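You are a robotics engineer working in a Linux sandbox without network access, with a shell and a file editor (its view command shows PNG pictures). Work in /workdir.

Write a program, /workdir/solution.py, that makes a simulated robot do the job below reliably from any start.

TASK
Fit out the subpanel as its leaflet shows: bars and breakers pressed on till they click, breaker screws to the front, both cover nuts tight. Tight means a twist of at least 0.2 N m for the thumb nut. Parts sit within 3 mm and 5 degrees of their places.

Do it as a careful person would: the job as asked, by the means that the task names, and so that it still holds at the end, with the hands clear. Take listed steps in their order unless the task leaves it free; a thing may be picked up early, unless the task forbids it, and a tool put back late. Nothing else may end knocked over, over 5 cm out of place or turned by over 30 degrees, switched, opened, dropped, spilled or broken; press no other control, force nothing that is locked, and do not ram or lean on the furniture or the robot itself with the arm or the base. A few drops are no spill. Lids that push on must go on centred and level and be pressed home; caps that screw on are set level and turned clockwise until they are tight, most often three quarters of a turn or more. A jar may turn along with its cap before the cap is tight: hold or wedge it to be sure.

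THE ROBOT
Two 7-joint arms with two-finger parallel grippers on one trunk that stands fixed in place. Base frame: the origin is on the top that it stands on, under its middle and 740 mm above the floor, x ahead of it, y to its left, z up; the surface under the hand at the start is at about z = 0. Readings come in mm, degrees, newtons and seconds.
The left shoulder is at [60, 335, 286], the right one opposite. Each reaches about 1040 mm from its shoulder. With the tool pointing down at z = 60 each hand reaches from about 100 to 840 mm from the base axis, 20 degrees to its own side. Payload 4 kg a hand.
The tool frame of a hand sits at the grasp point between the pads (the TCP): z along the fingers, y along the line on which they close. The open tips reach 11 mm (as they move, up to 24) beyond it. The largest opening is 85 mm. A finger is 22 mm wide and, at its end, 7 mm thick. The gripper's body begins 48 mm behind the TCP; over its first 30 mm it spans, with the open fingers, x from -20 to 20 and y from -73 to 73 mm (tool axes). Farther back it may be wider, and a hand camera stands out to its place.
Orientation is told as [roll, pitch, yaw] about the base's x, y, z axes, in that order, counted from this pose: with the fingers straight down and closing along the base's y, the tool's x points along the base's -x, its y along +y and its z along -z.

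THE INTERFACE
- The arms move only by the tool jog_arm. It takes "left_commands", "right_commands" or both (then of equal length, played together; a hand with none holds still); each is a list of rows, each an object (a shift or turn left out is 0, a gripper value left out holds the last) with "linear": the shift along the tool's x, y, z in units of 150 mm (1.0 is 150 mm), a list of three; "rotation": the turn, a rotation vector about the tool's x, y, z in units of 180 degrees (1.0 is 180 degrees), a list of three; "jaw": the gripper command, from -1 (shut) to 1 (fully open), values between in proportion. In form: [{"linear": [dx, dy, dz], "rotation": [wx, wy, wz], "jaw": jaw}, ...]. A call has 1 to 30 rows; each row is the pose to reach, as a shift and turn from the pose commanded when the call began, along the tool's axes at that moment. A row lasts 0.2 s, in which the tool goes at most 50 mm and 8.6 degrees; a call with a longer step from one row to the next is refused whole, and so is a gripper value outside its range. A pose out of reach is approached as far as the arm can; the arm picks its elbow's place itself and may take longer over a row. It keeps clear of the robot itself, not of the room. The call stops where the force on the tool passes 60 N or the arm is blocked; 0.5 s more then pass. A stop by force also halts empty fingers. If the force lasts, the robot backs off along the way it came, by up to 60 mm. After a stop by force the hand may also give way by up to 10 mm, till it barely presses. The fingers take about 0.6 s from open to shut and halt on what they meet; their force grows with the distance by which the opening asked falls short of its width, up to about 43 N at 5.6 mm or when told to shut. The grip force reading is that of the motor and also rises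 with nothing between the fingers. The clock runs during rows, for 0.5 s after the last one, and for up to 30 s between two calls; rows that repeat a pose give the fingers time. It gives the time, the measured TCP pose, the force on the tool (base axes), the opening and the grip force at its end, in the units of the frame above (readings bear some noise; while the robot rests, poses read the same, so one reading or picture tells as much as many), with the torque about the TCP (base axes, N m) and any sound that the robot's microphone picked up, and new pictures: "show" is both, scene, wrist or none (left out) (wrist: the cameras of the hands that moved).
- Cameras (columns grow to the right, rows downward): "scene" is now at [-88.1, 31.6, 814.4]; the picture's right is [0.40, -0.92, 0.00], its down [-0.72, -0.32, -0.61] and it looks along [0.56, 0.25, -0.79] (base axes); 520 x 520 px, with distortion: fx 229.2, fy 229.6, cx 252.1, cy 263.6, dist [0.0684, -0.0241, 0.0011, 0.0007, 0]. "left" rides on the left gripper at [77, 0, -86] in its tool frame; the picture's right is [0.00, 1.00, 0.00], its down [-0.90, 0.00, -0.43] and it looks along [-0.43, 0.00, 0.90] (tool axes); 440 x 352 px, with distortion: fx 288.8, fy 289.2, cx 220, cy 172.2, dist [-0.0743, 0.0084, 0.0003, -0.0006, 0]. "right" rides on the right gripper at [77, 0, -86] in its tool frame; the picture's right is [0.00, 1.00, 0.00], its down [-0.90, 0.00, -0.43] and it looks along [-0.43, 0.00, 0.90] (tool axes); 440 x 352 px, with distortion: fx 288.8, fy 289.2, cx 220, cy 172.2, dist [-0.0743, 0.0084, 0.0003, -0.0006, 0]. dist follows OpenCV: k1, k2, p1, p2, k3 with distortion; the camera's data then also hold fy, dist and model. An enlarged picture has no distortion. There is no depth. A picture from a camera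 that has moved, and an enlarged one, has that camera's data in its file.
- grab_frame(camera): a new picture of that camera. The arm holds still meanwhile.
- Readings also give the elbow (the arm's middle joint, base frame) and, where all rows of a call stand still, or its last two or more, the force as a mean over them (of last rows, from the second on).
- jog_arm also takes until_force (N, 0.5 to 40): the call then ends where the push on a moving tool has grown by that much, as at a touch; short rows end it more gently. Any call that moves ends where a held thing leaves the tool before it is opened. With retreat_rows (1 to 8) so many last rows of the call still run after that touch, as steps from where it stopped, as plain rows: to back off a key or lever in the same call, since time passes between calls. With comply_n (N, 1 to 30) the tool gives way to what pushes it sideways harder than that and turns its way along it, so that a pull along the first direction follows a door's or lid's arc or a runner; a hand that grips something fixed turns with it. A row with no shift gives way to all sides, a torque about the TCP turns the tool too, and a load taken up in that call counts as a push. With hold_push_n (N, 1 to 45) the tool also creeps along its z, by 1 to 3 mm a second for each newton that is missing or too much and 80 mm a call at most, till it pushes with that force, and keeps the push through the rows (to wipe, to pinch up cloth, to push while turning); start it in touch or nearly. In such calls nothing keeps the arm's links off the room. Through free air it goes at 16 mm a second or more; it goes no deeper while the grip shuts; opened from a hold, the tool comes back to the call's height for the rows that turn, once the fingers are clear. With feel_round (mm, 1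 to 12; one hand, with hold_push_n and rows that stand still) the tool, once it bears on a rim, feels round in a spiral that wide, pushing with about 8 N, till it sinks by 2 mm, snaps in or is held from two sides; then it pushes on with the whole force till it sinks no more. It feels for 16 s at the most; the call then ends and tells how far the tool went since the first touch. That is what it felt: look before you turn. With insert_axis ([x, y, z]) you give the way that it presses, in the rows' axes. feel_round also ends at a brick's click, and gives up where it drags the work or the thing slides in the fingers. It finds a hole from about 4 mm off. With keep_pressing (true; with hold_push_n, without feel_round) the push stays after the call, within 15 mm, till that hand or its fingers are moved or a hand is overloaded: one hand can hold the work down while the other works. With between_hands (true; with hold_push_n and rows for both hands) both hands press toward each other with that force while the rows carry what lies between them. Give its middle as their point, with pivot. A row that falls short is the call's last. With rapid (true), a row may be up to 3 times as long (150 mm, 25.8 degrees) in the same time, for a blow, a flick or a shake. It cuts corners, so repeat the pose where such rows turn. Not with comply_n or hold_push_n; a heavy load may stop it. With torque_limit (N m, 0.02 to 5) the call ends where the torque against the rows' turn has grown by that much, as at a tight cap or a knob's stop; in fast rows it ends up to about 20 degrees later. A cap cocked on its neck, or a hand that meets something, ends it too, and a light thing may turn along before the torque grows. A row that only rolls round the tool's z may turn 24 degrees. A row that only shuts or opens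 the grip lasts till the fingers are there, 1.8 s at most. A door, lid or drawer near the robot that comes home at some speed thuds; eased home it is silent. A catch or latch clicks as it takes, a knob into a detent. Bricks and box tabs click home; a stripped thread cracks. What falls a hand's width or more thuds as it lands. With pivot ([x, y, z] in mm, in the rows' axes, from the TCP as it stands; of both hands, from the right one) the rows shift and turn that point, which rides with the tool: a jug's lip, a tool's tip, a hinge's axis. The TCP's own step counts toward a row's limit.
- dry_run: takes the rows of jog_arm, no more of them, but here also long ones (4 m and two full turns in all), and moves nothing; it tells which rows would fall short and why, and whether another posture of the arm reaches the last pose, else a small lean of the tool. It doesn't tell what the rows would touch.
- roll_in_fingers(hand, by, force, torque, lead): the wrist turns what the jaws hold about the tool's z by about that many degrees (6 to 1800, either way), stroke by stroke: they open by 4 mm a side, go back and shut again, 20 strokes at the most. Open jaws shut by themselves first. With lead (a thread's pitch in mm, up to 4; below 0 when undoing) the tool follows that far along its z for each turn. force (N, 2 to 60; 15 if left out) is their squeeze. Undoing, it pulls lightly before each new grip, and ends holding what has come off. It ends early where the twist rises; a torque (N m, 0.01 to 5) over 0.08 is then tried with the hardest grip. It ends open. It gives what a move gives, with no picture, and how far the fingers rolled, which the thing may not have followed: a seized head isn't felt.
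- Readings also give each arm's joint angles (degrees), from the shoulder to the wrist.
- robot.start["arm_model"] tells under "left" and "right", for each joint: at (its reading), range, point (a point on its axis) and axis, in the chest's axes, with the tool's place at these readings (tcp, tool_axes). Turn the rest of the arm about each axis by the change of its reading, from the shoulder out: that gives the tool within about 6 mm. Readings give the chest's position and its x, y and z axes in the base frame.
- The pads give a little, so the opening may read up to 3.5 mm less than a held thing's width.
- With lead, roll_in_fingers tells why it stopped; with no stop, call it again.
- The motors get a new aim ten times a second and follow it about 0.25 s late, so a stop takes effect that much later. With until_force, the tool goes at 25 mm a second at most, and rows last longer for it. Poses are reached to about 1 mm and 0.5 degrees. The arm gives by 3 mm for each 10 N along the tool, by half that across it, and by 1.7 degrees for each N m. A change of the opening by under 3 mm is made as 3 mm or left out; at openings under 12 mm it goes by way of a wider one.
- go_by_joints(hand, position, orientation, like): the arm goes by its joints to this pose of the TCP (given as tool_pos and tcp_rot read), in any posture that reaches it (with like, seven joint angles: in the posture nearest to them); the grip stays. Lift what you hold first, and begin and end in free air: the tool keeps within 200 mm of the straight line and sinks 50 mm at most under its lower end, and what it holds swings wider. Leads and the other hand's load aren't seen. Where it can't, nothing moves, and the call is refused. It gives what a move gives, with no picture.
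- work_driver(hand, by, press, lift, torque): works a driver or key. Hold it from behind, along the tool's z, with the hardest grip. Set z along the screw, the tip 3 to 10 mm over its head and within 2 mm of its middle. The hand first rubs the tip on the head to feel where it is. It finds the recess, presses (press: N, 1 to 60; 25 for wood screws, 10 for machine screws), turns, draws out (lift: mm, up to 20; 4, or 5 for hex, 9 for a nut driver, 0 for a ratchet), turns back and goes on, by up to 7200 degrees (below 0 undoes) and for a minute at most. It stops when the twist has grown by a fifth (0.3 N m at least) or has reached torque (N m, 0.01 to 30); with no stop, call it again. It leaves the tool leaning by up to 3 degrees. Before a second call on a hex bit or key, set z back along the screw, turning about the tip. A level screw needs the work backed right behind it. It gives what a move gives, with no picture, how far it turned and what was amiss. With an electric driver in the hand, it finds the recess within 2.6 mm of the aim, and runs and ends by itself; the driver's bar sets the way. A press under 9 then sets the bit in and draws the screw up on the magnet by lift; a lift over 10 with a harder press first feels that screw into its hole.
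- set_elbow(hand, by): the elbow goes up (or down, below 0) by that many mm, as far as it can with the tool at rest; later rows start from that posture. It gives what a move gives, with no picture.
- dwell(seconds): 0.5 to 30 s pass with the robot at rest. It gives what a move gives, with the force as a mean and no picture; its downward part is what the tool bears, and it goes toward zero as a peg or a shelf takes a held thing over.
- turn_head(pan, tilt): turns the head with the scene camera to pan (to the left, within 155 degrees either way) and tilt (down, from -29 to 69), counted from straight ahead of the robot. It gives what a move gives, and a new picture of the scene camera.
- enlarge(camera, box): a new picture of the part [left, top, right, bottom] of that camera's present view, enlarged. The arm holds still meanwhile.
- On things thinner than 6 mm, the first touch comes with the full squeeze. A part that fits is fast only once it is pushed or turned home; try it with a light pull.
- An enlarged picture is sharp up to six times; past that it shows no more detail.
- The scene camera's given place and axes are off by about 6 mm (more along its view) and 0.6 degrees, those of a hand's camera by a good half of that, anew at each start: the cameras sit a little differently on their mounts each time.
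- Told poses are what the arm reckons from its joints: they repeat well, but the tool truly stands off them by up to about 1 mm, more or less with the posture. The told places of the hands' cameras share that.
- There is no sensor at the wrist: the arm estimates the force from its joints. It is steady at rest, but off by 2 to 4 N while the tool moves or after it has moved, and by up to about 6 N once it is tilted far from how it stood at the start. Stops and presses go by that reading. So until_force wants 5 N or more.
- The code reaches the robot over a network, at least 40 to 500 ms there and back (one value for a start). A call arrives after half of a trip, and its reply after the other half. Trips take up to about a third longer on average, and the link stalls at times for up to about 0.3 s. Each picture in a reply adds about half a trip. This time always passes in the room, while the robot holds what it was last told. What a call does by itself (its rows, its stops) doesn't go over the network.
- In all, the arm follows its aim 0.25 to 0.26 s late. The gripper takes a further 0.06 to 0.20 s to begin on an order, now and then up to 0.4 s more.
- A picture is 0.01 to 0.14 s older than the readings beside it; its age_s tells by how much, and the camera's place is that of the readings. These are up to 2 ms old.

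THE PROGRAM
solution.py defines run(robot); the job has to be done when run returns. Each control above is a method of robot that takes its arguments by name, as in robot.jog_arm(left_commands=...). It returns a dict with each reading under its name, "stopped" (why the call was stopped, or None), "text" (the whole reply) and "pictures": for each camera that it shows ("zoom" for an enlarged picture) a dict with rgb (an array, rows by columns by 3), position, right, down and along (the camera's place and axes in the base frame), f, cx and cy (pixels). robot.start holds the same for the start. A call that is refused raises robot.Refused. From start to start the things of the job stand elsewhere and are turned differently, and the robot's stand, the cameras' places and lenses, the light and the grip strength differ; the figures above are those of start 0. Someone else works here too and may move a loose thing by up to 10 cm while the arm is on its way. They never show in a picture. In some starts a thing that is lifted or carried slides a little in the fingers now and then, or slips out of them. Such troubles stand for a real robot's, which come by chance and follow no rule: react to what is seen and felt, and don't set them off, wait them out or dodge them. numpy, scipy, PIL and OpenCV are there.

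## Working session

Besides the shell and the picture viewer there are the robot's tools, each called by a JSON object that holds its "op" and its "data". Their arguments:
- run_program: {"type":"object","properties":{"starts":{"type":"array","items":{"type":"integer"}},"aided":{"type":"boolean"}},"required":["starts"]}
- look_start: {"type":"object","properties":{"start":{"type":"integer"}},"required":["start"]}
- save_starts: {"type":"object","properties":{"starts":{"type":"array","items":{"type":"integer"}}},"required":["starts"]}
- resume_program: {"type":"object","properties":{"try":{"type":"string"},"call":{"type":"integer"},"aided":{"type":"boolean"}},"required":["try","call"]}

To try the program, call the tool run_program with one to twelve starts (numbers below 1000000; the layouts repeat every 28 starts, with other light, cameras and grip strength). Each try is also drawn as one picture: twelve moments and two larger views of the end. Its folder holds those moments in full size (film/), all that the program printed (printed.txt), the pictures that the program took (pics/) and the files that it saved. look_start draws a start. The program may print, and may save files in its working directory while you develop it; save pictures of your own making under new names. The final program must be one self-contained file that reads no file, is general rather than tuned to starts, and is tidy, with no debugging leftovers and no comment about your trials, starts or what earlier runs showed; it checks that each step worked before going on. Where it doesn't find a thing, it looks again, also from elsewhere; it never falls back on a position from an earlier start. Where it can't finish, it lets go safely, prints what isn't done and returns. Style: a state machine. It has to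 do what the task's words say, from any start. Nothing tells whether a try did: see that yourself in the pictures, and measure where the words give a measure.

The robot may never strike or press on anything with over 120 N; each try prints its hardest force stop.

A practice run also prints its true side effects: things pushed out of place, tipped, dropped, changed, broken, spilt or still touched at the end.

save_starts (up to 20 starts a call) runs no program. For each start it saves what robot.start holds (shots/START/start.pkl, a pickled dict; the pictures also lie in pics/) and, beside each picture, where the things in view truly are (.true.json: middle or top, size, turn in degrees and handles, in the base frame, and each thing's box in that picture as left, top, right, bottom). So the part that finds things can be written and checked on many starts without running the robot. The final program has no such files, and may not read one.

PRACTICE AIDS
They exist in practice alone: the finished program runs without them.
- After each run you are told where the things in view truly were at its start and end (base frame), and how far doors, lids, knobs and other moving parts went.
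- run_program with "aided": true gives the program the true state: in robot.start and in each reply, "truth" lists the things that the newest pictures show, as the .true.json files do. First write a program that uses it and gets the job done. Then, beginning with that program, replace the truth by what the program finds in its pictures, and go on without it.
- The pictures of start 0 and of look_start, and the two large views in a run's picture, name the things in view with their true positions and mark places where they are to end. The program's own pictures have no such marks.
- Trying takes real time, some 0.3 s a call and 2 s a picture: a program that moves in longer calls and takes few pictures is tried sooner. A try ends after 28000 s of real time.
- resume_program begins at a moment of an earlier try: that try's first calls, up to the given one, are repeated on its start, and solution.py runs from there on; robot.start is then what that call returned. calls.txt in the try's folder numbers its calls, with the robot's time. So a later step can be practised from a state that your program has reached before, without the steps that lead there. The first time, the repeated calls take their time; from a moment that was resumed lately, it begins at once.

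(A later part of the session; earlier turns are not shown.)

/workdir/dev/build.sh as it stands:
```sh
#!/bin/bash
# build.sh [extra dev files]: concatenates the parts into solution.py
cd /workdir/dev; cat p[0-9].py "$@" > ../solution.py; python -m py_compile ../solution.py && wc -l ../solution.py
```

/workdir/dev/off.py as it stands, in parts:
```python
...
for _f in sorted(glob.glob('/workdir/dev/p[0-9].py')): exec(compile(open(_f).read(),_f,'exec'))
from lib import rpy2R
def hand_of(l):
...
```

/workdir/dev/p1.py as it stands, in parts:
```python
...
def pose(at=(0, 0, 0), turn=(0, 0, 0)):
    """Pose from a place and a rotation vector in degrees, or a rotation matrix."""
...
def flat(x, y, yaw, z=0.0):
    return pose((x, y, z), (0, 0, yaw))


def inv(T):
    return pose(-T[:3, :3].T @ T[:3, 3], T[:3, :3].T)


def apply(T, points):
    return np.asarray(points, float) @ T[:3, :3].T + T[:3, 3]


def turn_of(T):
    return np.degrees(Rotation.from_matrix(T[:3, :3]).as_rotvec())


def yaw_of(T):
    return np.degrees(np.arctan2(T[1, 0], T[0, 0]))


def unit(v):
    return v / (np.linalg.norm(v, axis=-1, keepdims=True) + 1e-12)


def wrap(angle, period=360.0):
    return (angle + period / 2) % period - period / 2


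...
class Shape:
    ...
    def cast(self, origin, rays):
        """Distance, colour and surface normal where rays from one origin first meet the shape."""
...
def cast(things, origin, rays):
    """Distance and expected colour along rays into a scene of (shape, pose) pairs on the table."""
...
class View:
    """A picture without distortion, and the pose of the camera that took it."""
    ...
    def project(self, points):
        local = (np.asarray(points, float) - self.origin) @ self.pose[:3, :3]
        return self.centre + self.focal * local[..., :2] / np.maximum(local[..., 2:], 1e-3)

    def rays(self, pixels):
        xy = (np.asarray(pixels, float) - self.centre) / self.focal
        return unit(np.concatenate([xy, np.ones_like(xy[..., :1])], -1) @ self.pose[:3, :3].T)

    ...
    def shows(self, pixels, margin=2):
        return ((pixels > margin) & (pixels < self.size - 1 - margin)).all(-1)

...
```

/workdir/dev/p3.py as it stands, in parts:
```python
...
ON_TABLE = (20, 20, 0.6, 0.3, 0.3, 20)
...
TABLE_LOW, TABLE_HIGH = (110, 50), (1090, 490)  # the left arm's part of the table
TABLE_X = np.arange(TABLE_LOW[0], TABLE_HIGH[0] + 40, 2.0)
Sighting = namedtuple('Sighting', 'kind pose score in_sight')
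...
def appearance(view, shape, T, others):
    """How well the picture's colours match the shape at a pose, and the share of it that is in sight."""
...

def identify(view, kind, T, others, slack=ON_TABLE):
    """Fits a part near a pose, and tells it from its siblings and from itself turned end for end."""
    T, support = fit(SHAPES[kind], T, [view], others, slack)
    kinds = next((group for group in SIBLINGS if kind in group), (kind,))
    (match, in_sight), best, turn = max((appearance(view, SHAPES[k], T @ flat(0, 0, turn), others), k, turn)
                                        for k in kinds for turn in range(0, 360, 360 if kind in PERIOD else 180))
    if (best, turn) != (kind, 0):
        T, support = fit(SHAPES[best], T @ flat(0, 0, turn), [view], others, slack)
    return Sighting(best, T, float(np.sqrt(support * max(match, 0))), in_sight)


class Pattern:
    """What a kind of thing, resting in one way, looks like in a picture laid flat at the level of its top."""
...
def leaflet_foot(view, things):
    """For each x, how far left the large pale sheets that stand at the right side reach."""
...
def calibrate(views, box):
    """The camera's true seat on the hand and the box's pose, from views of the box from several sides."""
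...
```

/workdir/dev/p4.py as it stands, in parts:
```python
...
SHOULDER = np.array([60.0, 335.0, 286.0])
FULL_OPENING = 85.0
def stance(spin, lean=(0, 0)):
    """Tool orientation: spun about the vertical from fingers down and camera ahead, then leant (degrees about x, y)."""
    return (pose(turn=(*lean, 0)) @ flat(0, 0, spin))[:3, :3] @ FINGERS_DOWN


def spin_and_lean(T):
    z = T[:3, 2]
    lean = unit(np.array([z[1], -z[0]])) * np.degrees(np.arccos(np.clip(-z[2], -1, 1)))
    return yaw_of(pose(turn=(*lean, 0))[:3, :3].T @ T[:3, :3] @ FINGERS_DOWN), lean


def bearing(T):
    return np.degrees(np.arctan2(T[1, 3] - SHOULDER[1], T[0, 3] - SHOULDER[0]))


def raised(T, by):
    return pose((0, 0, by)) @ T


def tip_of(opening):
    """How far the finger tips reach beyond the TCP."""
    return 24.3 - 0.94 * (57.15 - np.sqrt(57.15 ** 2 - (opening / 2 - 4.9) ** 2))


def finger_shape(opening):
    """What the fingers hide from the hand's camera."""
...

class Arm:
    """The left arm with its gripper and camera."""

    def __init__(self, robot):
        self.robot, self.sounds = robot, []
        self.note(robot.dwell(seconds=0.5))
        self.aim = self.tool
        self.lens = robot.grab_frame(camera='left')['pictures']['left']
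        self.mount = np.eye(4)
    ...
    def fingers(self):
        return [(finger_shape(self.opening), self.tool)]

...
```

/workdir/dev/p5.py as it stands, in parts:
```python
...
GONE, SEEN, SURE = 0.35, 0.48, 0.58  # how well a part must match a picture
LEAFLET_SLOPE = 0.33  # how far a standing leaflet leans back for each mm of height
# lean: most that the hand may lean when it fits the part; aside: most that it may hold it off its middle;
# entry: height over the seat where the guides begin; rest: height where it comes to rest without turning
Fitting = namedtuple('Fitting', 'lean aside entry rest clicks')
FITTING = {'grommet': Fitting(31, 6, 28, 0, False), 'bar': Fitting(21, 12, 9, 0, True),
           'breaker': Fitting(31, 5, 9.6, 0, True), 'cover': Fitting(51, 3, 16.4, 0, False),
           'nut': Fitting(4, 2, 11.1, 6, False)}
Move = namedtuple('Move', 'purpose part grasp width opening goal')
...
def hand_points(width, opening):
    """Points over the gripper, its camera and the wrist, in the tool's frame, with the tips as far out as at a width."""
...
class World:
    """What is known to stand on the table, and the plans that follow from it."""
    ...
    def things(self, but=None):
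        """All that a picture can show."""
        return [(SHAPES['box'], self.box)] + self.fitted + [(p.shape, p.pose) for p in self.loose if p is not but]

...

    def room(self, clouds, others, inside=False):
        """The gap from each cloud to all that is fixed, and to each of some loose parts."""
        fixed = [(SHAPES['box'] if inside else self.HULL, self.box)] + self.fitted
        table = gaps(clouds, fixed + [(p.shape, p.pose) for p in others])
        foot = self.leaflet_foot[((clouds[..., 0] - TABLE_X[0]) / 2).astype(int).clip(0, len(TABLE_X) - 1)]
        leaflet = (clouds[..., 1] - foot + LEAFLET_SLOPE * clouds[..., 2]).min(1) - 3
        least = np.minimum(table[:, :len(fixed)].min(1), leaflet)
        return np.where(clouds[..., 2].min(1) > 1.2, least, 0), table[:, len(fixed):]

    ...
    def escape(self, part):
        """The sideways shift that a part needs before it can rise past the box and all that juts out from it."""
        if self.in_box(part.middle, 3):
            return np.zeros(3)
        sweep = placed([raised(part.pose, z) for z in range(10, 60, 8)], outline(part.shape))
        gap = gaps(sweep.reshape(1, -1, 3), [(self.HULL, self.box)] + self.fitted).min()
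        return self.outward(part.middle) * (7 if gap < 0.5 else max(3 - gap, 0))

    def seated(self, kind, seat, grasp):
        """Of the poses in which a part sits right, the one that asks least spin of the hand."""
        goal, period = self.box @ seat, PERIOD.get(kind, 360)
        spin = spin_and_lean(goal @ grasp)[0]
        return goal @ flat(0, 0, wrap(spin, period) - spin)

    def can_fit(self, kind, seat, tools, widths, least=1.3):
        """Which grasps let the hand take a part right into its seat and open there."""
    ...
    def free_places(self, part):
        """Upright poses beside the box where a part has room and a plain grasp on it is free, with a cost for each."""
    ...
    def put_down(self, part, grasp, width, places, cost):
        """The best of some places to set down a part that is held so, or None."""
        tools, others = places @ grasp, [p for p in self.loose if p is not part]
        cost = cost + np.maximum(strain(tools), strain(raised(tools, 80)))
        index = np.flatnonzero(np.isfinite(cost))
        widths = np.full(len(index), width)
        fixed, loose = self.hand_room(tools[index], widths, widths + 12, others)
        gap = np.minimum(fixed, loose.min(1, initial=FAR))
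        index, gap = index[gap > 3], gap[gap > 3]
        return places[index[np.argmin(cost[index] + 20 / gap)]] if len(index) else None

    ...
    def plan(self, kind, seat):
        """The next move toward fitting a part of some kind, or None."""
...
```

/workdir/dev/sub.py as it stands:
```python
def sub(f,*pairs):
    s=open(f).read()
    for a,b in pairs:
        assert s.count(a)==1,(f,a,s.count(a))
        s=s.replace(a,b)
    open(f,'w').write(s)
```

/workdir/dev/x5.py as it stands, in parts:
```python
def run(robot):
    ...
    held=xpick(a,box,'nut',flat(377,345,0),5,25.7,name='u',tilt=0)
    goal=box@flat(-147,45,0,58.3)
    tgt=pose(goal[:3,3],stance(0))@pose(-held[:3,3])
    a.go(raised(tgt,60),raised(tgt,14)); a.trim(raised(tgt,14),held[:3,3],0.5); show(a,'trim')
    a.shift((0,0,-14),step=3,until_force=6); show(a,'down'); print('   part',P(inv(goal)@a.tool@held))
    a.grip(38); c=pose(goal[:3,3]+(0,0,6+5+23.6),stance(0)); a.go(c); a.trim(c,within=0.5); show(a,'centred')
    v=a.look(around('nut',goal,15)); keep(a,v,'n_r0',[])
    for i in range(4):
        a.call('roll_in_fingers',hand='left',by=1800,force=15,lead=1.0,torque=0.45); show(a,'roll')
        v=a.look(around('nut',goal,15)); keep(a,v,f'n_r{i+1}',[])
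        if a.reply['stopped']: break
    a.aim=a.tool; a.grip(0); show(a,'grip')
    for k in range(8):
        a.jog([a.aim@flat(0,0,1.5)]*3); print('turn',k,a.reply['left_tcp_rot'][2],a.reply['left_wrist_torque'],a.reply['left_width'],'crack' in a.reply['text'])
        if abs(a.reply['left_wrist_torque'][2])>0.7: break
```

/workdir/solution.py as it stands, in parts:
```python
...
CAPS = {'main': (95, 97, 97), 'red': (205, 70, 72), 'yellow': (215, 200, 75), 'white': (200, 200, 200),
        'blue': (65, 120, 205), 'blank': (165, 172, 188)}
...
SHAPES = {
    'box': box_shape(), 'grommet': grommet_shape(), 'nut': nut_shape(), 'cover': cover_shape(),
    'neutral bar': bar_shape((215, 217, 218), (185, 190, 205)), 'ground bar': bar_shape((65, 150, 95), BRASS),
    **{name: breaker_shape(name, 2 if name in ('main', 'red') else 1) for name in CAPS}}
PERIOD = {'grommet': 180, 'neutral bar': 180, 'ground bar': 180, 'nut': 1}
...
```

```bash
cd /workdir/dev; python - <<'EOF'
from sub import sub
s=open('p4.py').read()
a=s.index('class Arm:')
s=s[:a]+'''class Trouble(Exception):
    """A step went wrong in a way that a fresh attempt may mend."""


class Arm:
    """The left arm with its gripper and camera."""

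    def __init__(self, robot):
        self.robot, self.clicks, self.grey = robot, 0, None
        self.note(robot.dwell(seconds=0.5))
        self.aim = self.tool
        self.lens = robot.grab_frame(camera='left')['pictures']['left']
        self.mount = np.eye(4)
        self.seat = inv(self.tool) @ View(self.lens, self.mount, []).told

    @staticmethod
    def told_pose(reply, hand):
        turn = Rotation.from_euler('xyz', reply[hand + '_tcp_rot'], degrees=True).as_matrix()
        return pose(reply[hand + '_tool_pos'], turn @ np.diag([-1.0, 1.0, -1.0]))

    def note(self, reply):
        self.reply, self.tool = reply, self.told_pose(reply, 'left')
        self.opening, self.force = reply['left_width'], np.array(reply['left_force'], float)
        self.clicks += any(line.startswith('heard') and ('snap' in line or 'click' in line)
                           for line in reply['text'].splitlines())

    def call(self, name, **arguments):
        """Gives an order; returns why it was stopped, or None."""
        self.note(getattr(self.robot, name)(**arguments))
        if self.reply['stopped']:
            self.aim = self.tool
        return self.reply['stopped']

    def jog(self, poses, opening=None, touch=None):
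        """Plays poses as rows; tells whether a touch of so many newtons ended them."""
        for first in range(0, len(poses), 30):
            rows, back = [], inv(self.aim)
            for T in poses[first:first + 30]:
                rows.append({'linear': list((back @ T)[:3, 3] / 150), 'rotation': list(turn_of(back @ T) / 180)})
                if opening is not None:
                    rows[-1]['jaw'] = float(np.clip(2 * opening / FULL_OPENING - 1, -1, 1))
            start, self.aim = self.aim, T
            try:
                stopped = self.call('jog_arm', left_commands=rows, **({'until_force': touch} if touch else {}))
            except self.robot.Refused as refusal:
                self.aim = start
                raise Trouble(f'a move was refused: {refusal}') from refusal
            if stopped and not (touch and 'as was asked' in stopped):
                raise Trouble(stopped)
            if stopped:
                return True
        return False

    @staticmethod
    def line(start, end, step):
        """Poses along a straight line; the tool spins the way that the wrist allows."""
        (spin0, lean0), (spin1, lean1) = spin_and_lean(start), spin_and_lean(end)
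        spin0, spin1 = (bearing(T) + wrap(spin - bearing(T)) for T, spin in ((start, spin0), (end, spin1)))
        turn = abs(spin1 - spin0) + np.linalg.norm(lean1 - lean0)
        count = int(max(np.linalg.norm(end[:3, 3] - start[:3, 3]) / step, turn / 8)) + 1
        return [pose(start[:3, 3] + k * (end - start)[:3, 3], stance(spin0 + k * (spin1 - spin0), lean0 + k * (lean1 - lean0)))
                for k in np.arange(1, count + 1) / count]

    def go(self, *targets, step=45, opening=None, touch=None):
        poses = [T for start, end in zip((self.aim,) + targets, targets) for T in self.line(start, end, step)]
        return self.jog(poses + poses[-1:], opening, touch)

    def shift(self, by, step, touch=None):
        return self.go(pose(by) @ self.aim, step=step, touch=touch)

    def trim(self, target, point=(0, 0, 0), within=0.6):
        """Nudges the arm through free air till the measured tool, at one of its points, is where the target has it."""
        for _ in range(3):
            miss, turn = apply(target, point) - apply(self.tool, point), turn_of(target @ inv(self.tool))
            if np.linalg.norm(miss[:2]) < within and abs(miss[2]) < 1.2 and np.abs(turn).max() < 0.6:
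                return
            pivot, turn = apply(self.aim, point), turn.clip(-2, 2) * (np.abs(turn) > 0.3)
            if self.jog([pose(pivot + 0.8 * miss.clip(-3, 3), 0.8 * turn) @ pose(-pivot) @ self.aim] * 2, touch=8):
                return

    def grip(self, opening):
        self.jog([self.aim] * 2, opening)

    def look(self, points=None):
        """A picture from the hand, enlarged round some points if they are given."""
        size = np.array(self.lens['rgb'].shape[1::-1])
        low, high = 0 * size, size
        if points is not None:
            local = apply(inv(self.tool @ self.seat @ self.mount), points)
            xy = local[:, :2] / np.maximum(local[:, 2:], 20)
            xy = xy * (1 + self.lens['dist'][0] * np.minimum((xy ** 2).sum(1, keepdims=True), 1))
            pixels = xy * self.lens['f'] + (self.lens['cx'], self.lens['cy'])
            low, high = pixels.min(0).clip(0, size), pixels.max(0).clip(0, size)
        span = (size * np.clip(((high - low) / size).max(), 0.18, 1.0)).astype(int)
        corner = ((low + high - span) / 2).clip(0, size - span).astype(int)
        picture = self.robot.enlarge(camera='left', box=[int(v) for v in (*corner, *(corner + span))])['pictures']['zoom']
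        view = View(picture, self.mount, [(finger_shape(self.opening), self.tool)], None if points is None else self.grey)
        self.grey = view.grey
        return view

    def gazing(self, point, distance, spin, tilt):
        """The tool's pose from which the camera looks at a point."""
        turn = stance(spin) @ pose(turn=(0, tilt, 0))[:3, :3]
        return pose(point - turn @ apply(self.seat, (0, 0, distance)), turn)

    def park_right_arm(self):
        """Lifts the other hand and takes it out of the way."""
        for to in (None, (380, -330)):
            T = self.told_pose(self.reply, 'right')
            way = T[:3, :3].T @ (np.array([*(to or T[:2, 3]), 420]) - T[:3, 3])
            count = int(np.linalg.norm(way) / 40) + 1
            self.call('jog_arm', right_commands=[{'linear': list(way * (k + 1) / count / 150)} for k in range(count)])

    def unwind(self):
        """Rolls the wrist to the middle of its range."""
        angle = -self.reply['left_joint angles'][6]
        count = int(abs(angle) / 16) + 1
        self.jog([self.aim @ flat(0, 0, angle * (k + 1) / count) for k in range(count)])
'''
open('p4.py','w').write(s)
sub('p3.py',('''def identify(view, kind, T, others, slack=ON_TABLE):
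    """Fits a part near a pose, and tells it from its siblings and from itself turned end for end."""
    T, support = fit(SHAPES[kind], T, [view], others, slack)
    kinds = next((group for group in SIBLINGS if kind in group), (kind,))
    (match, in_sight), best, turn = max((appearance(view, SHAPES[k], T @ flat(0, 0, turn), others), k, turn)
                                        for k in kinds for turn in range(0, 360, 360 if kind in PERIOD else 180))
    if (best, turn) != (kind, 0):
        T, support = fit(SHAPES[best], T @ flat(0, 0, turn), [view], others, slack)
    return Sighting(best, T, float(np.sqrt(support * max(match, 0))), in_sight)
''','''def measure(view, kind, T, others, slack, **options):
    """Fits a part near a pose, and scores how well its edges and colours match there."""
    T, support = fit(SHAPES[kind], T, [view], others, slack, **options)
    match, in_sight = appearance(view, SHAPES[kind], T, others)
    return Sighting(kind, T, float(np.sqrt(support * max(match, 0))), in_sight)


def identify(view, kind, T, others, slack=ON_TABLE):
    """Measures a part, and tells it from its siblings and from itself turned end for end."""
    seen = measure(view, kind, T, others, slack)
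    kinds = next((group for group in SIBLINGS if kind in group), (kind,))
    _, best, turn = max((appearance(view, SHAPES[k], seen.pose @ flat(0, 0, turn), others)[0], k, turn)
                        for k in kinds for turn in range(0, 360, 360 if kind in PERIOD else 180))
    return seen if (best, turn) == (kind, 0) else measure(view, best, seen.pose @ flat(0, 0, turn), others, slack)
'''))
sub('p5.py',
('''    def room(self, clouds, others, inside=False):''','''    def note_leaflets(self, views):
        self.leaflet_foot = np.max([leaflet_foot(view, self.things()) for view in views], 0)
        for part in self.loose:
            x, y, _ = apply(part.pose, part.shape.corners()).T
            self.leaflet_foot[(TABLE_X > x.min()) & (TABLE_X < x.max()) & (self.leaflet_foot > y.min())] = y.min()

    def leaflet_gap(self, clouds):
        foot = self.leaflet_foot[((clouds[..., 0] - TABLE_X[0]) / 2).astype(int).clip(0, len(TABLE_X) - 1)]
        return (clouds[..., 1] - foot + LEAFLET_SLOPE * clouds[..., 2]).min(-1) - 3

    def room(self, clouds, others, inside=False):'''),
('''        foot = self.leaflet_foot[((clouds[..., 0] - TABLE_X[0]) / 2).astype(int).clip(0, len(TABLE_X) - 1)]
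        leaflet = (clouds[..., 1] - foot + LEAFLET_SLOPE * clouds[..., 2]).min(1) - 3
        least = np.minimum(table[:, :len(fixed)].min(1), leaflet)
''','''        least = np.minimum(table[:, :len(fixed)].min(1), self.leaflet_gap(clouds))
'''),
('''# entry: height over the seat where the guides begin; rest: height where it comes to rest without turning
Fitting = namedtuple('Fitting', 'lean aside entry rest clicks')
FITTING = {'grommet': Fitting(31, 6, 28, 0, False), 'bar': Fitting(21, 12, 9, 0, True),
           'breaker': Fitting(31, 5, 9.6, 0, True), 'cover': Fitting(51, 3, 16.4, 0, False),
           'nut': Fitting(4, 2, 11.1, 6, False)}''','''# entry: height over the seat where the guides begin; guided: height below which it is surely between them;
# rest: height where it comes to rest without turning; push: the hardest that it is pressed
Fitting = namedtuple('Fitting', 'lean aside entry guided rest push clicks')
FITTING = {'grommet': Fitting(31, 6, 28, 22, 0, 45, False), 'bar': Fitting(21, 12, 9, 6, 0, 51, True),
           'breaker': Fitting(31, 5, 9.6, 5.5, 0, 51, True), 'cover': Fitting(51, 3, 16.4, 6, 0, 12, False),
           'nut': Fitting(4, 2, 11.1, 8.6, 6, 8, False)}'''))
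EOF
cat > p6.py <<'EOF'


# ---------------------------------------------------------------- the job

CLEAR = 93.0   # height above all that stands on the table or in the box
PATIENCE = 9   # troubles and extra moves allowed for one step

# Where the camera looks, from how far, and the hand's spin and tilt
LOOKOUTS = [((480, 320, 0), 340, 0, 25), ((260, 260, 0), 420, 0, 0), ((660, 300, 0), 340, 0, 25),
            ((800, 250, 0), 350, 0, 25), ((960, 260, 0), 350, 0, 40)]
CLOSE_LOOKOUTS = [((x, y, 0), 250, 0, tilt) for y in (385, 160)
                  for x, tilt in ((400, 15), (530, 25), (660, 25), (780, 25), (890, 35), (990, 52))]
SIDE_LOOKOUTS = [((x, 330, 0), 280, 70, 0) for x in (400, 550, 700)] + [((250, 330, 0), 330, 0, -10)]
SIDES_OF_BOX = [(300, 80, 0), (290, 0, 45), (250, 0, 0), (290, -60, 0)]

# How a part may have moved in the fingers: shifts and turns about the pads, in the tool's axes
SLIDES = [pose(at) for at in ((0, 0, 5), (0, 0, 10), (6, 0, 0), (-6, 0, 0))]
SLIDES += [pose(turn=turn) for turn in ((0, 10, 0), (0, -10, 0), (0, 22, 0), (0, -22, 0), (0, 0, 20), (0, 0, -20))]
IN_HAND = (4, 1.5, 4, 1.5, 4, 1.5)
NUDGES = [(0, 0, 0), (0, 0, 0), (1.3, 0, 0), (-1.3, 0, 0), (0, 1.3, 0), (0, -1.3, 0)]


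class Job:
    """The state machine: each state is a method that returns the next one."""

    def __init__(self, robot):
        self.arm, self.world, self.steps = Arm(robot), None, leaflet()
        self.move = self.held = self.goal = self.lost_at = None
        self.checked, self.effort, self.attempt = [], 0, 0

    def run(self):
        state = self.prepare
        while state:
            try:
                state = state()
            except Trouble as trouble:
                print(f'Trouble in {state.__name__}: {trouble}')
                self.effort += 1
                state = self.recover if self.effort < PATIENCE else self.give_up if self.effort < PATIENCE + 4 else None
        print('Not done: ' + ', '.join(kind for kind, _ in self.steps) if self.steps else 'The subpanel is fitted out.')

    # ------------------------------------------------------------ helpers

    def above(self, T, mind_leaflets=True):
        """The pose over T in which the hand and its load pass over everything."""
        cloud = hand_points(0, FULL_OPENING)
        if self.held is not None:
            cloud = np.vstack([cloud, apply(self.held, self.move.part.shape.corners())])
        T = raised(T, max(CLEAR - apply(T, cloud)[:, 2].min(), 0))
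        if self.world and mind_leaflets:
            T = pose((0, max(4 - self.world.leaflet_gap(apply(T, cloud)), 0), 0)) @ T
        return T

    def rise(self):
        top = self.above(self.arm.aim, False)
        if top[2, 3] > self.arm.aim[2, 3] + 3:
            self.arm.go(top, step=20)

    def travel(self, target, opening=None):
        """Takes the hand over everything to the pose above a target."""
        arm, end = self.arm, self.above(target, False)
        self.rise()
        path = [self.above(T) for T in arm.line(arm.aim, end, 35)[:-1]]
        for _ in range(2):
            arm.go(*path, end, opening=opening)
            if np.abs(arm.tool - end)[:3, 3].max() < 4 and np.abs(turn_of(inv(end) @ arm.tool)).max() < 3:
                return
            arm.aim, path = arm.tool, []
        raise Trouble('the arm fell short of its aim')

    def gaze(self, point, distance, spin, tilt, points=None):
        self.travel(self.arm.gazing(np.asarray(point, float), distance, spin, tilt), FULL_OPENING)
        self.arm.call('dwell', seconds=0.5)
        return self.arm.look(points)

    def missing(self):
        return Counter(kind for kind, _ in self.steps) - Counter(part.kind for part in self.world.loose)

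    def take_in(self, view, fallen=False):
        for part in list(self.world.loose):
            self.world.confirm(view, part)
        self.world.discover(view, self.missing(), fallen)

    def measure_held(self, view, slides=()):
        """Finds how the part sits in the fingers."""
        arm, move = self.arm, self.move
        pads = arm.tool @ pose((0, 0, tip_of(move.width) - 7))
        starts = [pads @ slide @ inv(pads) @ arm.tool @ self.held for slide in (np.eye(4), *slides)]
        first, *others = (measure(view, move.part.kind, T, self.world.things(), IN_HAND, frame=pads) for T in starts)
        seen = max([first._replace(score=first.score + 0.05)] + others, key=lambda s: s.score)
        if seen.score > GONE:
            self.held = inv(arm.tool) @ seen.pose

    def holds(self):
        return self.held is not None and abs(self.arm.opening - self.move.width) < 6

    def let_go(self, play):
        """Eases off, opens the fingers a little and tells where that left the part."""
        arm = self.arm
        arm.go(arm.tool)
        left_at, self.held = arm.tool @ self.held, None
        arm.grip(self.move.width + 2 * play)
        return left_at

    def step_done(self):
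        self.world.fitted.append((self.move.part.shape, self.world.box @ self.steps.pop(0)[1]))
        self.effort = 0
        return self.choose

    # ------------------------------------------------------------ finding things

    def prepare(self):
        self.arm.park_right_arm()
        self.arm.unwind()
        return self.find_box

    def find_box(self):
        """Finds the box, and uses it to learn how the camera sits on the hand."""
        for lookout in [((560, 250, 0), 400, 0, 25)] + LOOKOUTS:
            view = self.gaze(*lookout)
            for _, box in Pattern('box').search(view, TABLE_LOW, TABLE_HIGH, 1):
                middle, corners = apply(box, (0, 0, 20)), apply(box, SHAPES['box'].corners(5))
                result = calibrate([self.gaze(middle, *side, corners) for side in SIDES_OF_BOX], box)
                if result:
                    self.arm.mount, self.world = result[0], World(result[1])
                    return self.survey
        raise Trouble("the box wasn't found")

    def survey(self):
        views = [self.gaze(*lookout) for lookout in LOOKOUTS]
        for view in views:
            self.take_in(view)
        self.world.note_leaflets(views)
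        return self.search

    def search(self):
        """Looks from more and more places till every part that is still needed has been found."""
        lookouts = [(lookout, False) for lookout in CLOSE_LOOKOUTS]
        if self.lost_at is not None:
            lookouts = sorted(((lookout, True) for lookout in LOOKOUTS + CLOSE_LOOKOUTS),
                              key=lambda entry: np.linalg.norm(entry[0][0] - self.lost_at) - entry[0][1])
        for lookout, fallen in lookouts + [(lookout, True) for lookout in SIDE_LOOKOUTS]:
            if self.missing():
                self.take_in(self.gaze(*lookout), fallen)
        self.checked = []
        return self.choose

    # ------------------------------------------------------------ picking up

    def choose(self):
        if not self.steps:
            return self.finish
        self.move = self.world.plan(*self.steps[0])
        if self.move is None:
            self.effort += 2
            self.lost_at = self.world.box[:3, 3]
            raise Trouble(f'no {self.steps[0][0]} was found that can be grasped')
        if self.move.part not in self.checked:
            return self.inspect
        self.checked = []
        return self.drag if self.move.purpose == 'drag' else self.grasp

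    def inspect(self):
        """Looks at the chosen part and its neighbours from close by."""
        part, world = self.move.part, self.world
        self.travel(part.pose @ self.move.grasp, FULL_OPENING)
        view = self.arm.look(apply(part.pose, part.shape.corners(50)))
        if not world.confirm(view, part):
            self.lost_at, world.loose = part.middle, [p for p in world.loose if p is not part]
            raise Trouble(f"the {part.kind} isn't where it was")
        for other in [p for p in world.loose if p is not part]:
            world.confirm(view, other)
        self.checked.append(part)
        return self.search if self.missing() and self.lost_at is None else self.choose

    def grasp(self):
        arm, move, part = self.arm, self.move, self.move.part
        target, pads = part.pose @ move.grasp, (0, 0, tip_of(move.width))
        self.travel(target, move.opening)
        arm.trim(self.above(target, False), pads, 0.9)
        if arm.shift((0, 0, target[2, 3] - arm.tool[2, 3]), 5, touch=8) and arm.tool[2, 3] > target[2, 3] + 2:
            part.failed.append(move.grasp)
            raise Trouble(f'the fingers met something on the way to the {part.kind}')
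        arm.trim(target, pads, 0.9)
        view = arm.look(apply(part.pose, part.shape.corners(6)))
        seen = measure(view, part.kind, part.pose, self.world.things(part), part.slack)
        if seen.in_sight > 0.25:
            moved = np.linalg.norm(apply(seen.pose @ move.grasp, pads) - apply(target, pads))
            if seen.score < GONE or moved > 3:
                raise Trouble(f'the {part.kind} has moved')
            part.pose = seen.pose
        self.held = inv(arm.tool) @ part.pose
        arm.grip(0)
        if not self.holds():
            self.held = None
            part.failed.append(move.grasp)
            raise Trouble(f'the fingers missed the {part.kind}')
        self.world.loose.remove(part)
        return self.carry

    def drag(self):
        """Draws a part away from the wall under the finger tips."""
        arm, move, part = self.arm, self.move, self.move.part
        start, self.effort = part.pose @ move.grasp, self.effort + 1
        self.travel(start, 0)
        arm.go(raised(start, -5), step=4, touch=6)
        if abs(arm.tool[2, 3] - start[2, 3]) > 3.5:
            raise Trouble(f'the finger tips missed the {part.kind}')
        arm.shift((0, 0, -2.5), 3)
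        arm.shift((move.goal - part.pose)[:3, 3], 2)
        part.pose = move.goal
        return self.choose

    def carry(self):
        arm, move = self.arm, self.move
        escape, self.attempt = self.world.escape(move.part), 0
        arm.shift((0, 0, 2), 2)
        if escape.any():
            arm.shift(escape, 2)
        self.travel(move.goal @ inv(self.held))
        self.measure_held(arm.look(apply(arm.tool @ self.held, move.part.shape.corners(15))), SLIDES)
        if not self.holds():
            raise Trouble(f'the {move.part.kind} has slipped')
        return self.align if move.purpose == 'fit' else self.set_down

    # ------------------------------------------------------------ putting down and fitting

    def set_down(self):
        """Stands the part on a free place of the table."""
        arm, world, move, part = self.arm, self.world, self.move, self.move.part
        self.effort += 1
        wanted = move.goal if move.purpose == 'set down' else part.pose
        goal = None
        if part.kind != 'cover':
            places, cost = world.free_places(part)
            cost += np.linalg.norm((places - wanted)[:, :2], axis=(1, 2)) / 20
            goal = world.put_down(part, inv(self.held), move.width, places, cost)
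        target = (wanted if goal is None else goal) @ inv(self.held)
        self.travel(target)
        arm.go(raised(target, -4), step=4, touch=6)
        if arm.tool[2, 3] > target[2, 3] + 5 and self.effort < PATIENCE:
            world.avoid.append(apply(target @ self.held, (0, 0, 0)))
            raise Trouble(f'the {part.kind} met something on its way down')
        self.let_go(6)
        part.pose, part.failed = target @ inv(inv(target) @ (wanted if goal is None else goal)) @ np.eye(4), []
        part.pose = wanted if goal is None else goal
        world.loose.append(part)
        return self.choose if self.effort < PATIENCE else self.give_up

    def align(self):
        """Holds the part just over its seat, and measures both in one picture."""
        arm, world, part = self.arm, self.world, self.move.part
        (kind, seat), fitting = self.steps[0], FITTING[FAMILY[part.kind]]
        if not world.can_fit(kind, seat, inv(self.held)[None], np.array([self.move.width]), 0.5)[0]:
            raise Trouble(f'the {kind} sits badly in the fingers')
        goal = world.seated(kind, seat, inv(self.held))
        aside = pose(-4 * world.box[:3, 0] * (kind in CAPS))
        hover = aside @ raised(goal @ inv(self.held), fitting.entry + 5)
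        if not self.attempt:
            self.travel(hover)
        if arm.go(hover, step=5, touch=8):
            arm.shift((0, 0, 3), 3)
        view = arm.look(np.vstack([apply(arm.tool @ self.held, part.shape.corners(8)), apply(goal, part.shape.corners(22))]))
        self.measure_held(view, SLIDES * bool(self.attempt))
        others = world.things()[1:] + [(part.shape, arm.tool @ self.held)]
        box, support = fit(SHAPES['box'], world.box, [view], others, (2, 2, 0.4, 0.15, 0.15, 0.15), (2.5, 1.5, 1, 0.7),
                           pose(goal[:3, 3]))
        self.goal = pose(NUDGES[self.attempt]) @ (box @ inv(world.box) if support > 0.4 else np.eye(4)) @ goal
        target = raised(self.goal @ inv(self.held), fitting.entry + 3)
        if not arm.go(target, step=3, touch=8):
            arm.trim(target, self.held[:3, 3], 0.45)
        return self.insert

    def insert(self):
        """Lowers the part into its guides and presses it home."""
        arm, kind = self.arm, self.move.part.kind
        fitting, unloaded, clicks = FITTING[FAMILY[kind]], arm.force[2], arm.clicks

        def height():
            return (arm.tool @ self.held - self.goal)[2, 3]

        def home():
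            return arm.clicks > clicks if fitting.clicks else height() < fitting.rest + 1 and push > 0.3 * fitting.push

        arm.shift((0, 0, fitting.rest - height() - 3), 4, touch=8)
        for _ in range(12):
            push = arm.force[2] - unloaded
            limit = min(fitting.push, 51 if height() < fitting.guided else 18)
            if home() or push > limit or height() < fitting.rest - 5:
                break
            depth = np.clip((limit + 4 - push) / 3.2, 1.5, 8)
            outward = unit((arm.tool[:3, 3] - SHOULDER) * (1, 1, 0))
            arm.shift(depth * (0.12 * outward - (0, 0, 1)), 2)
        if height() < fitting.rest + 2.5 and (home() or not fitting.clicks):
            return self.tighten if kind == 'nut' else self.release
        self.attempt += 1
        arm.go(arm.tool)
        arm.shift((0, 0, fitting.entry + 5 - height()), 4)
        if self.attempt == len(NUDGES) or not self.holds():
            raise Trouble(f"the {kind} won't go home")
        return self.align

    def release(self):
        self.let_go(4.5)
        self.rise()
        return self.step_done if FITTING[FAMILY[self.move.part.kind]].clicks else self.verify

    def tighten(self):
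        """Turns the nut down its stud till the twist rises."""
        arm, fitting = self.arm, FITTING['nut']
        self.let_go(6)
        centred = pose(self.goal[:3, 3] + (0, 0, fitting.rest + 5 + tip_of(self.move.width)), stance(0))
        arm.go(centred, touch=8)
        arm.trim(centred, within=0.5)
        for _ in range(5):
            stopped = arm.call('roll_in_fingers', hand='left', by=1800, force=15, lead=1.0, torque=0.45)
            arm.aim = arm.tool
            if stopped:
                break
        self.rise()
        arm.unwind()
        if not stopped or 'rose to the torque' not in stopped:
            raise Trouble("the nut didn't come tight")
        return self.verify

    def verify(self):
        """Checks in a picture that the part has stayed in its seat."""
        arm, part = self.arm, self.move.part
        self.travel(self.arm.aim, FULL_OPENING)
        view = arm.look(apply(self.goal, part.shape.corners(20)))
        seen = max((measure(view, part.kind, raised(self.goal, z), self.world.things(), (1, 1, 5, 2, 2, 2))
                    for z in (0, 5)), key=lambda s: s.score)
        if seen.score > SEEN and np.linalg.norm((seen.pose - self.goal)[:3, 3]) > 2.8:
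            part.pose = seen.pose
            self.world.loose.append(part)
            raise Trouble(f"the {part.kind} isn't in its seat")
        return self.step_done

    # ------------------------------------------------------------ mending and ending

    def recover(self):
        """Gets clear, puts down what is held, and looks afresh."""
        arm = self.arm
        arm.aim = arm.tool
        if self.held is not None and not self.holds():
            self.lost_at, self.held = apply(arm.tool @ self.held, (0, 0, 0)) * (1, 1, 0), None
        self.rise()
        self.checked = []
        if self.held is not None:
            return self.set_down
        return self.search if self.world else self.find_box

    def give_up(self):
        self.arm.aim = self.arm.tool
        if self.holds():
            self.rise()
            return self.set_down
        self.held = None
        return self.finish

    def finish(self):
        """Takes the open hand up and away from the work."""
        self.rise()
        self.arm.go(raised(self.arm.aim, max(260 - self.arm.aim[2, 3], 0)), opening=FULL_OPENING)


def run(robot):
    Job(robot).run()
EOF
python - <<'EOF'
import sys; sys.path.insert(0,'/workdir/dev')
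from sub import sub
sub('/workdir/dev/p6.py',('''        part.pose, part.failed = target @ inv(inv(target) @ (wanted if goal is None else goal)) @ np.eye(4), []
        part.pose = wanted if goal is None else goal
''','''        part.pose, part.failed = goal, []
'''),('''        target = (wanted if goal is None else goal) @ inv(self.held)
''','''        goal = wanted if goal is None else goal
        target = goal @ inv(self.held)
'''),('''world.avoid.append(apply(target @ self.held, (0, 0, 0)))''','''world.avoid.append(goal[:3, 3])'''))
EOF
cat > d1.py <<'EOF'


# ================================================================ development logging
import pickle, time as _time
np.set_printoptions(suppress=True,linewidth=220,precision=1)
LOG=open('log.txt','w'); DEV=SimpleNamespace(n=0,state='',view=None,items=[],calls=0,t=0,job=None)
def L(*a): print(*a,file=LOG,flush=True)
def P(T): return f'{T[:3,3].round(1)}{turn_of(T).round(1)}'
def KIND(s): return next((k for k in SHAPES if SHAPES[k] is s),'?')
def _flush():
    v=DEV.view
    if v is None: return
    k=1.5; im=cv2.resize(v.rgb.clip(0,255).astype(np.uint8),None,fx=k,fy=k,interpolation=cv2.INTER_CUBIC)
    for kind,T in DEV.items[-14:]:
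        p=v.project(apply(T,SHAPES[kind].points)); d,_=cast([(SHAPES[kind],T)]+v.hand,v.origin,v.rays(p))
        for q in p[(d>np.linalg.norm(apply(T,SHAPES[kind].points)-v.origin,axis=1)-.5)&v.shows(p)]: cv2.circle(im,tuple(np.int32(((q+.5)*k-.5)*8)),5,(0,255,0),-1,cv2.LINE_AA,3)
    cv2.imwrite(v.name+'.jpg',im[...,::-1]); DEV.view=None
_look=Arm.look
def look(self,points=None):
    _flush(); v=_look(self,points); DEV.calls+=1; DEV.n+=1; v.name=f'v{DEV.n:03d}_{DEV.state}'; DEV.view,DEV.items=v,[]; j=DEV.job
    L(f'   look {v.name} f={v.focal:.0f} call {DEV.calls}')
    w=j.world
    pickle.dump(dict(view=v.__dict__|dict(hand=None,rgb=cv2.imencode('.png',v.rgb.astype(np.uint8))[1]),tool=self.tool,opening=self.opening,held=j.held,goal=j.goal,
       move=j.move and j.move._replace(part=(j.move.part.kind,j.move.part.pose))._asdict(),nsteps=len(j.steps),
       world=w and dict(box=w.box,loose=[(p.kind,p.pose) for p in w.loose],fitted=[(KIND(s),T) for s,T in w.fitted],foot=w.leaflet_foot)),open(v.name+'.pkl','wb'))
    return v
Arm.look=look
_call=Arm.call
def call(self,name,**k):
    r=_call(self,name,**k); DEV.calls+=1; y=self.reply; DEV.t=y['time']
    extra=' | '.join(l for l in y['text'].split('\n') if l.startswith(('heard','stops','fingers','strokes')) or 'short' in l)
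    s,l=spin_and_lean(self.tool)
    L(f"   {DEV.calls} t={y['time']:.0f} {name[:4]}{len(k.get('left_commands',[])) or ''}{'T' if 'until_force' in k else ''} p={self.tool[:3,3]} s={s:.0f} l={l.round()} e={(self.tool-self.aim)[:3,3]} F={self.force} w={self.opening} g={y['left_gripper_force']}",(r or '')[:110] if r and 'as was asked' not in r else 'TOUCH' if r else '',extra[:200])
    return r
Arm.call=call
_confirm=World.confirm
def confirm(self,view,part):
    T,kind=part.pose,part.kind; DEV.last=None; r=_confirm(self,view,part)
    if DEV.last and (not r or DEV.state=='inspect' and part is DEV.job.move.part or np.abs(part.pose-T).max()>2.5 or kind!=part.kind):
        L(f'     confirm {kind} {T[:2,3]} -> {DEV.last.kind} score {DEV.last.score:.2f} sight {DEV.last.in_sight:.2f} moved {P(inv(T)@DEV.last.pose)}',r,'' if part in self.loose else 'REMOVED')
    if r and view is DEV.view: DEV.items.append((part.kind,part.pose))
    return r
World.confirm=confirm
_discover=World.discover
def discover(self,view,wanted,fallen=False):
    n=len(self.loose); t=_time.process_time(); _discover(self,view,wanted,fallen)
    L(f'     discover {view.name} {_time.process_time()-t:.1f}s wanted {sum(wanted.values())}:',[f'{p.kind} {p.pose[:3,3].round()} {yaw_of(p.pose):.0f} up{p.pose[2,2]:.1f}' for p in self.loose[n:]])
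    if view is DEV.view: DEV.items+=[(p.kind,p.pose) for p in self.loose[n:]]
World.discover=discover
_measure=measure
def measure(view,kind,T,others,slack,**o):
    r=DEV.last=_measure(view,kind,T,others,slack,**o); DEV.all.append(r)
    if DEV.state in('grasp','verify'): L(f'     measure {kind} score {r.score:.2f} sight {r.in_sight:.2f} moved {P(inv(T)@r.pose)}'); DEV.items.append((kind,r.pose))
    return r
DEV.all=[]
_mh=Job.measure_held
def measure_held(self,view,slides=()):
    h=self.held; DEV.all=[]; _mh(self,view,slides)
    L(f'     held {self.move.part.kind} change {P(inv(h)@self.held)} scores {[round(r.score,2) for r in DEV.all]} sight {DEV.all[0].in_sight:.2f}'); DEV.items.append((self.move.part.kind,self.arm.tool@self.held))
Job.measure_held=measure_held
_fit=fit
def fit(shape,T,*a,**k):
    r=_fit(shape,T,*a,**k)
    if shape is SHAPES['box']: L(f'     box support {r[1]:.2f} change {P(inv(T)@r[0])}'); DEV.items.append(('box',r[0]))
    return r
def _wrap(name):
    f=getattr(Job,name)
    def g(self):
        DEV.state,DEV.job=name,self; m=self.move
        L(f'{name} [{self.steps[0][0] if self.steps else ""} #{21-len(self.steps)}] t={DEV.t:.0f} effort={self.effort}')
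        if name=='insert': L('     start',P(inv(self.goal)@self.arm.tool@self.held))
        try: r=f(self)
        except Trouble as e: L('  TROUBLE',e); print(f'[step {21-len(self.steps)} call {DEV.calls} view {DEV.n}]',end=' '); raise
        if name=='insert' and self.held is not None: L('     end',P(inv(self.goal)@self.arm.tool@self.held))
        if name=='find_box': L('     mount',P(self.arm.mount),'box',P(self.world.box))
        if name=='choose' and self.steps: m=self.move; s,l=spin_and_lean(m.part.pose@m.grasp); L(f'     plan {m.purpose} {m.part.kind} {m.part.pose[:3,3]} yaw {yaw_of(m.part.pose):.0f} w {m.width:.0f}/{m.opening:.0f} spin {s:.0f} lean {l} to {m.goal[:2,3]}')
        return r
    g.__name__=name; setattr(Job,name,g)
for _n in 'prepare find_box survey search choose inspect grasp drag carry set_down align insert release tighten verify recover give_up finish'.split(): _wrap(_n)
def run(robot):
    t=_time.time(); DEV.calls=2
    try: Job(robot).run()
    finally: _flush(); print(f'robot time {DEV.t:.0f} real {_time.time()-t:.0f} cpu {_time.process_time():.0f} views {DEV.n} calls {DEV.calls}')
EOF
./build.sh d1.py; python - <<'EOF'
exec(open('/workdir/dev/off.py').read().replace('from lib import rpy2R',''))
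np.set_printoptions(suppress=True,precision=2)
print(stance(0)@pose(turn=(0,25,0))[:3,:3]); print(stance(0,(0,-25)))
EOF
```

```text
1545 ../solution.py
[[ 0.91  0.    0.42]
 [ 0.   -1.    0.  ]
 [ 0.42  0.   -0.91]]
[[ 0.91  0.    0.42]
 [ 0.   -1.    0.  ]
 [ 0.42  0.   -0.91]]
```

{"op": "run_program", "data": {"starts": [0]}}

```text
start 0: the program did not end by itself; ended at 32817 s after 16877 calls; force stops 0; side effects: none; picture: runs/018_start0/film.png
truly, at the start (base frame, mm): cable grommet middle [610.0, 326.0, 14.0], turned 166.0 degrees; cable grommet middle [665.0, 412.0, 14.0], turned 178.0 degrees; cable grommet middle [610.0, 439.0, 14.0], turned -169.0 degrees; subpanel cover middle [249.0, 231.0, 12.0], turned -92.0 degrees; neutral bar middle [467.0, 355.0, 12.0], turned -176.0 degrees; ground bar middle [622.0, 373.0, 12.0], turned 175.0 degrees; main breaker middle [736.0, 127.0, 34.0], turned -177.0 degrees; red double breaker middle [835.0, 385.0, 34.0], turned -166.0 degrees; yellow breaker middle [912.0, 273.0, 34.0], turned 155.0 degrees; yellow breaker middle [727.0, 325.0, 34.0], turned -178.0 degrees; white breaker middle [978.0, 160.0, 34.0], turned 176.0 degrees; blue breaker middle [799.0, 250.0, 34.0], turned -174.0 degrees; white breaker middle [907.0, 392.0, 34.0], turned -171.0 degrees; yellow breaker middle [824.0, 123.0, 34.0], turned 163.0 degrees; blue breaker middle [979.0, 265.0, 34.0], turned 152.0 degrees; blue breaker middle [923.0, 104.0, 34.0], turned 149.0 degrees
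truly, at the end (base frame, mm): cable grommet middle [610.0, 326.0, 14.0], turned 166.0 degrees; cable grommet middle [665.0, 412.0, 14.0], turned 178.0 degrees; cable grommet middle [610.0, 439.0, 14.0], turned -169.0 degrees; subpanel cover middle [249.0, 231.0, 12.0], turned -92.0 degrees; neutral bar middle [467.0, 355.0, 12.0], turned -176.0 degrees; ground bar middle [622.0, 373.0, 12.0], turned 175.0 degrees; main breaker middle [736.0, 127.0, 34.0], turned -177.0 degrees; red double breaker middle [835.0, 385.0, 34.0], turned -166.0 degrees; yellow breaker middle [912.0, 273.0, 34.0], turned 155.0 degrees; yellow breaker middle [727.0, 325.0, 34.0], turned -178.0 degrees; white breaker middle [978.0, 160.0, 34.0], turned 176.0 degrees; blue breaker middle [799.0, 250.0, 34.0], turned -174.0 degrees; white breaker middle [907.0, 392.0, 34.0], turned -171.0 degrees; yellow breaker middle [824.0, 123.0, 34.0], turned 163.0 degrees; blue breaker middle [979.0, 265.0, 34.0], turned 152.0 degrees; blue breaker middle [923.0, 104.0, 34.0], turned 149.0 degrees
```

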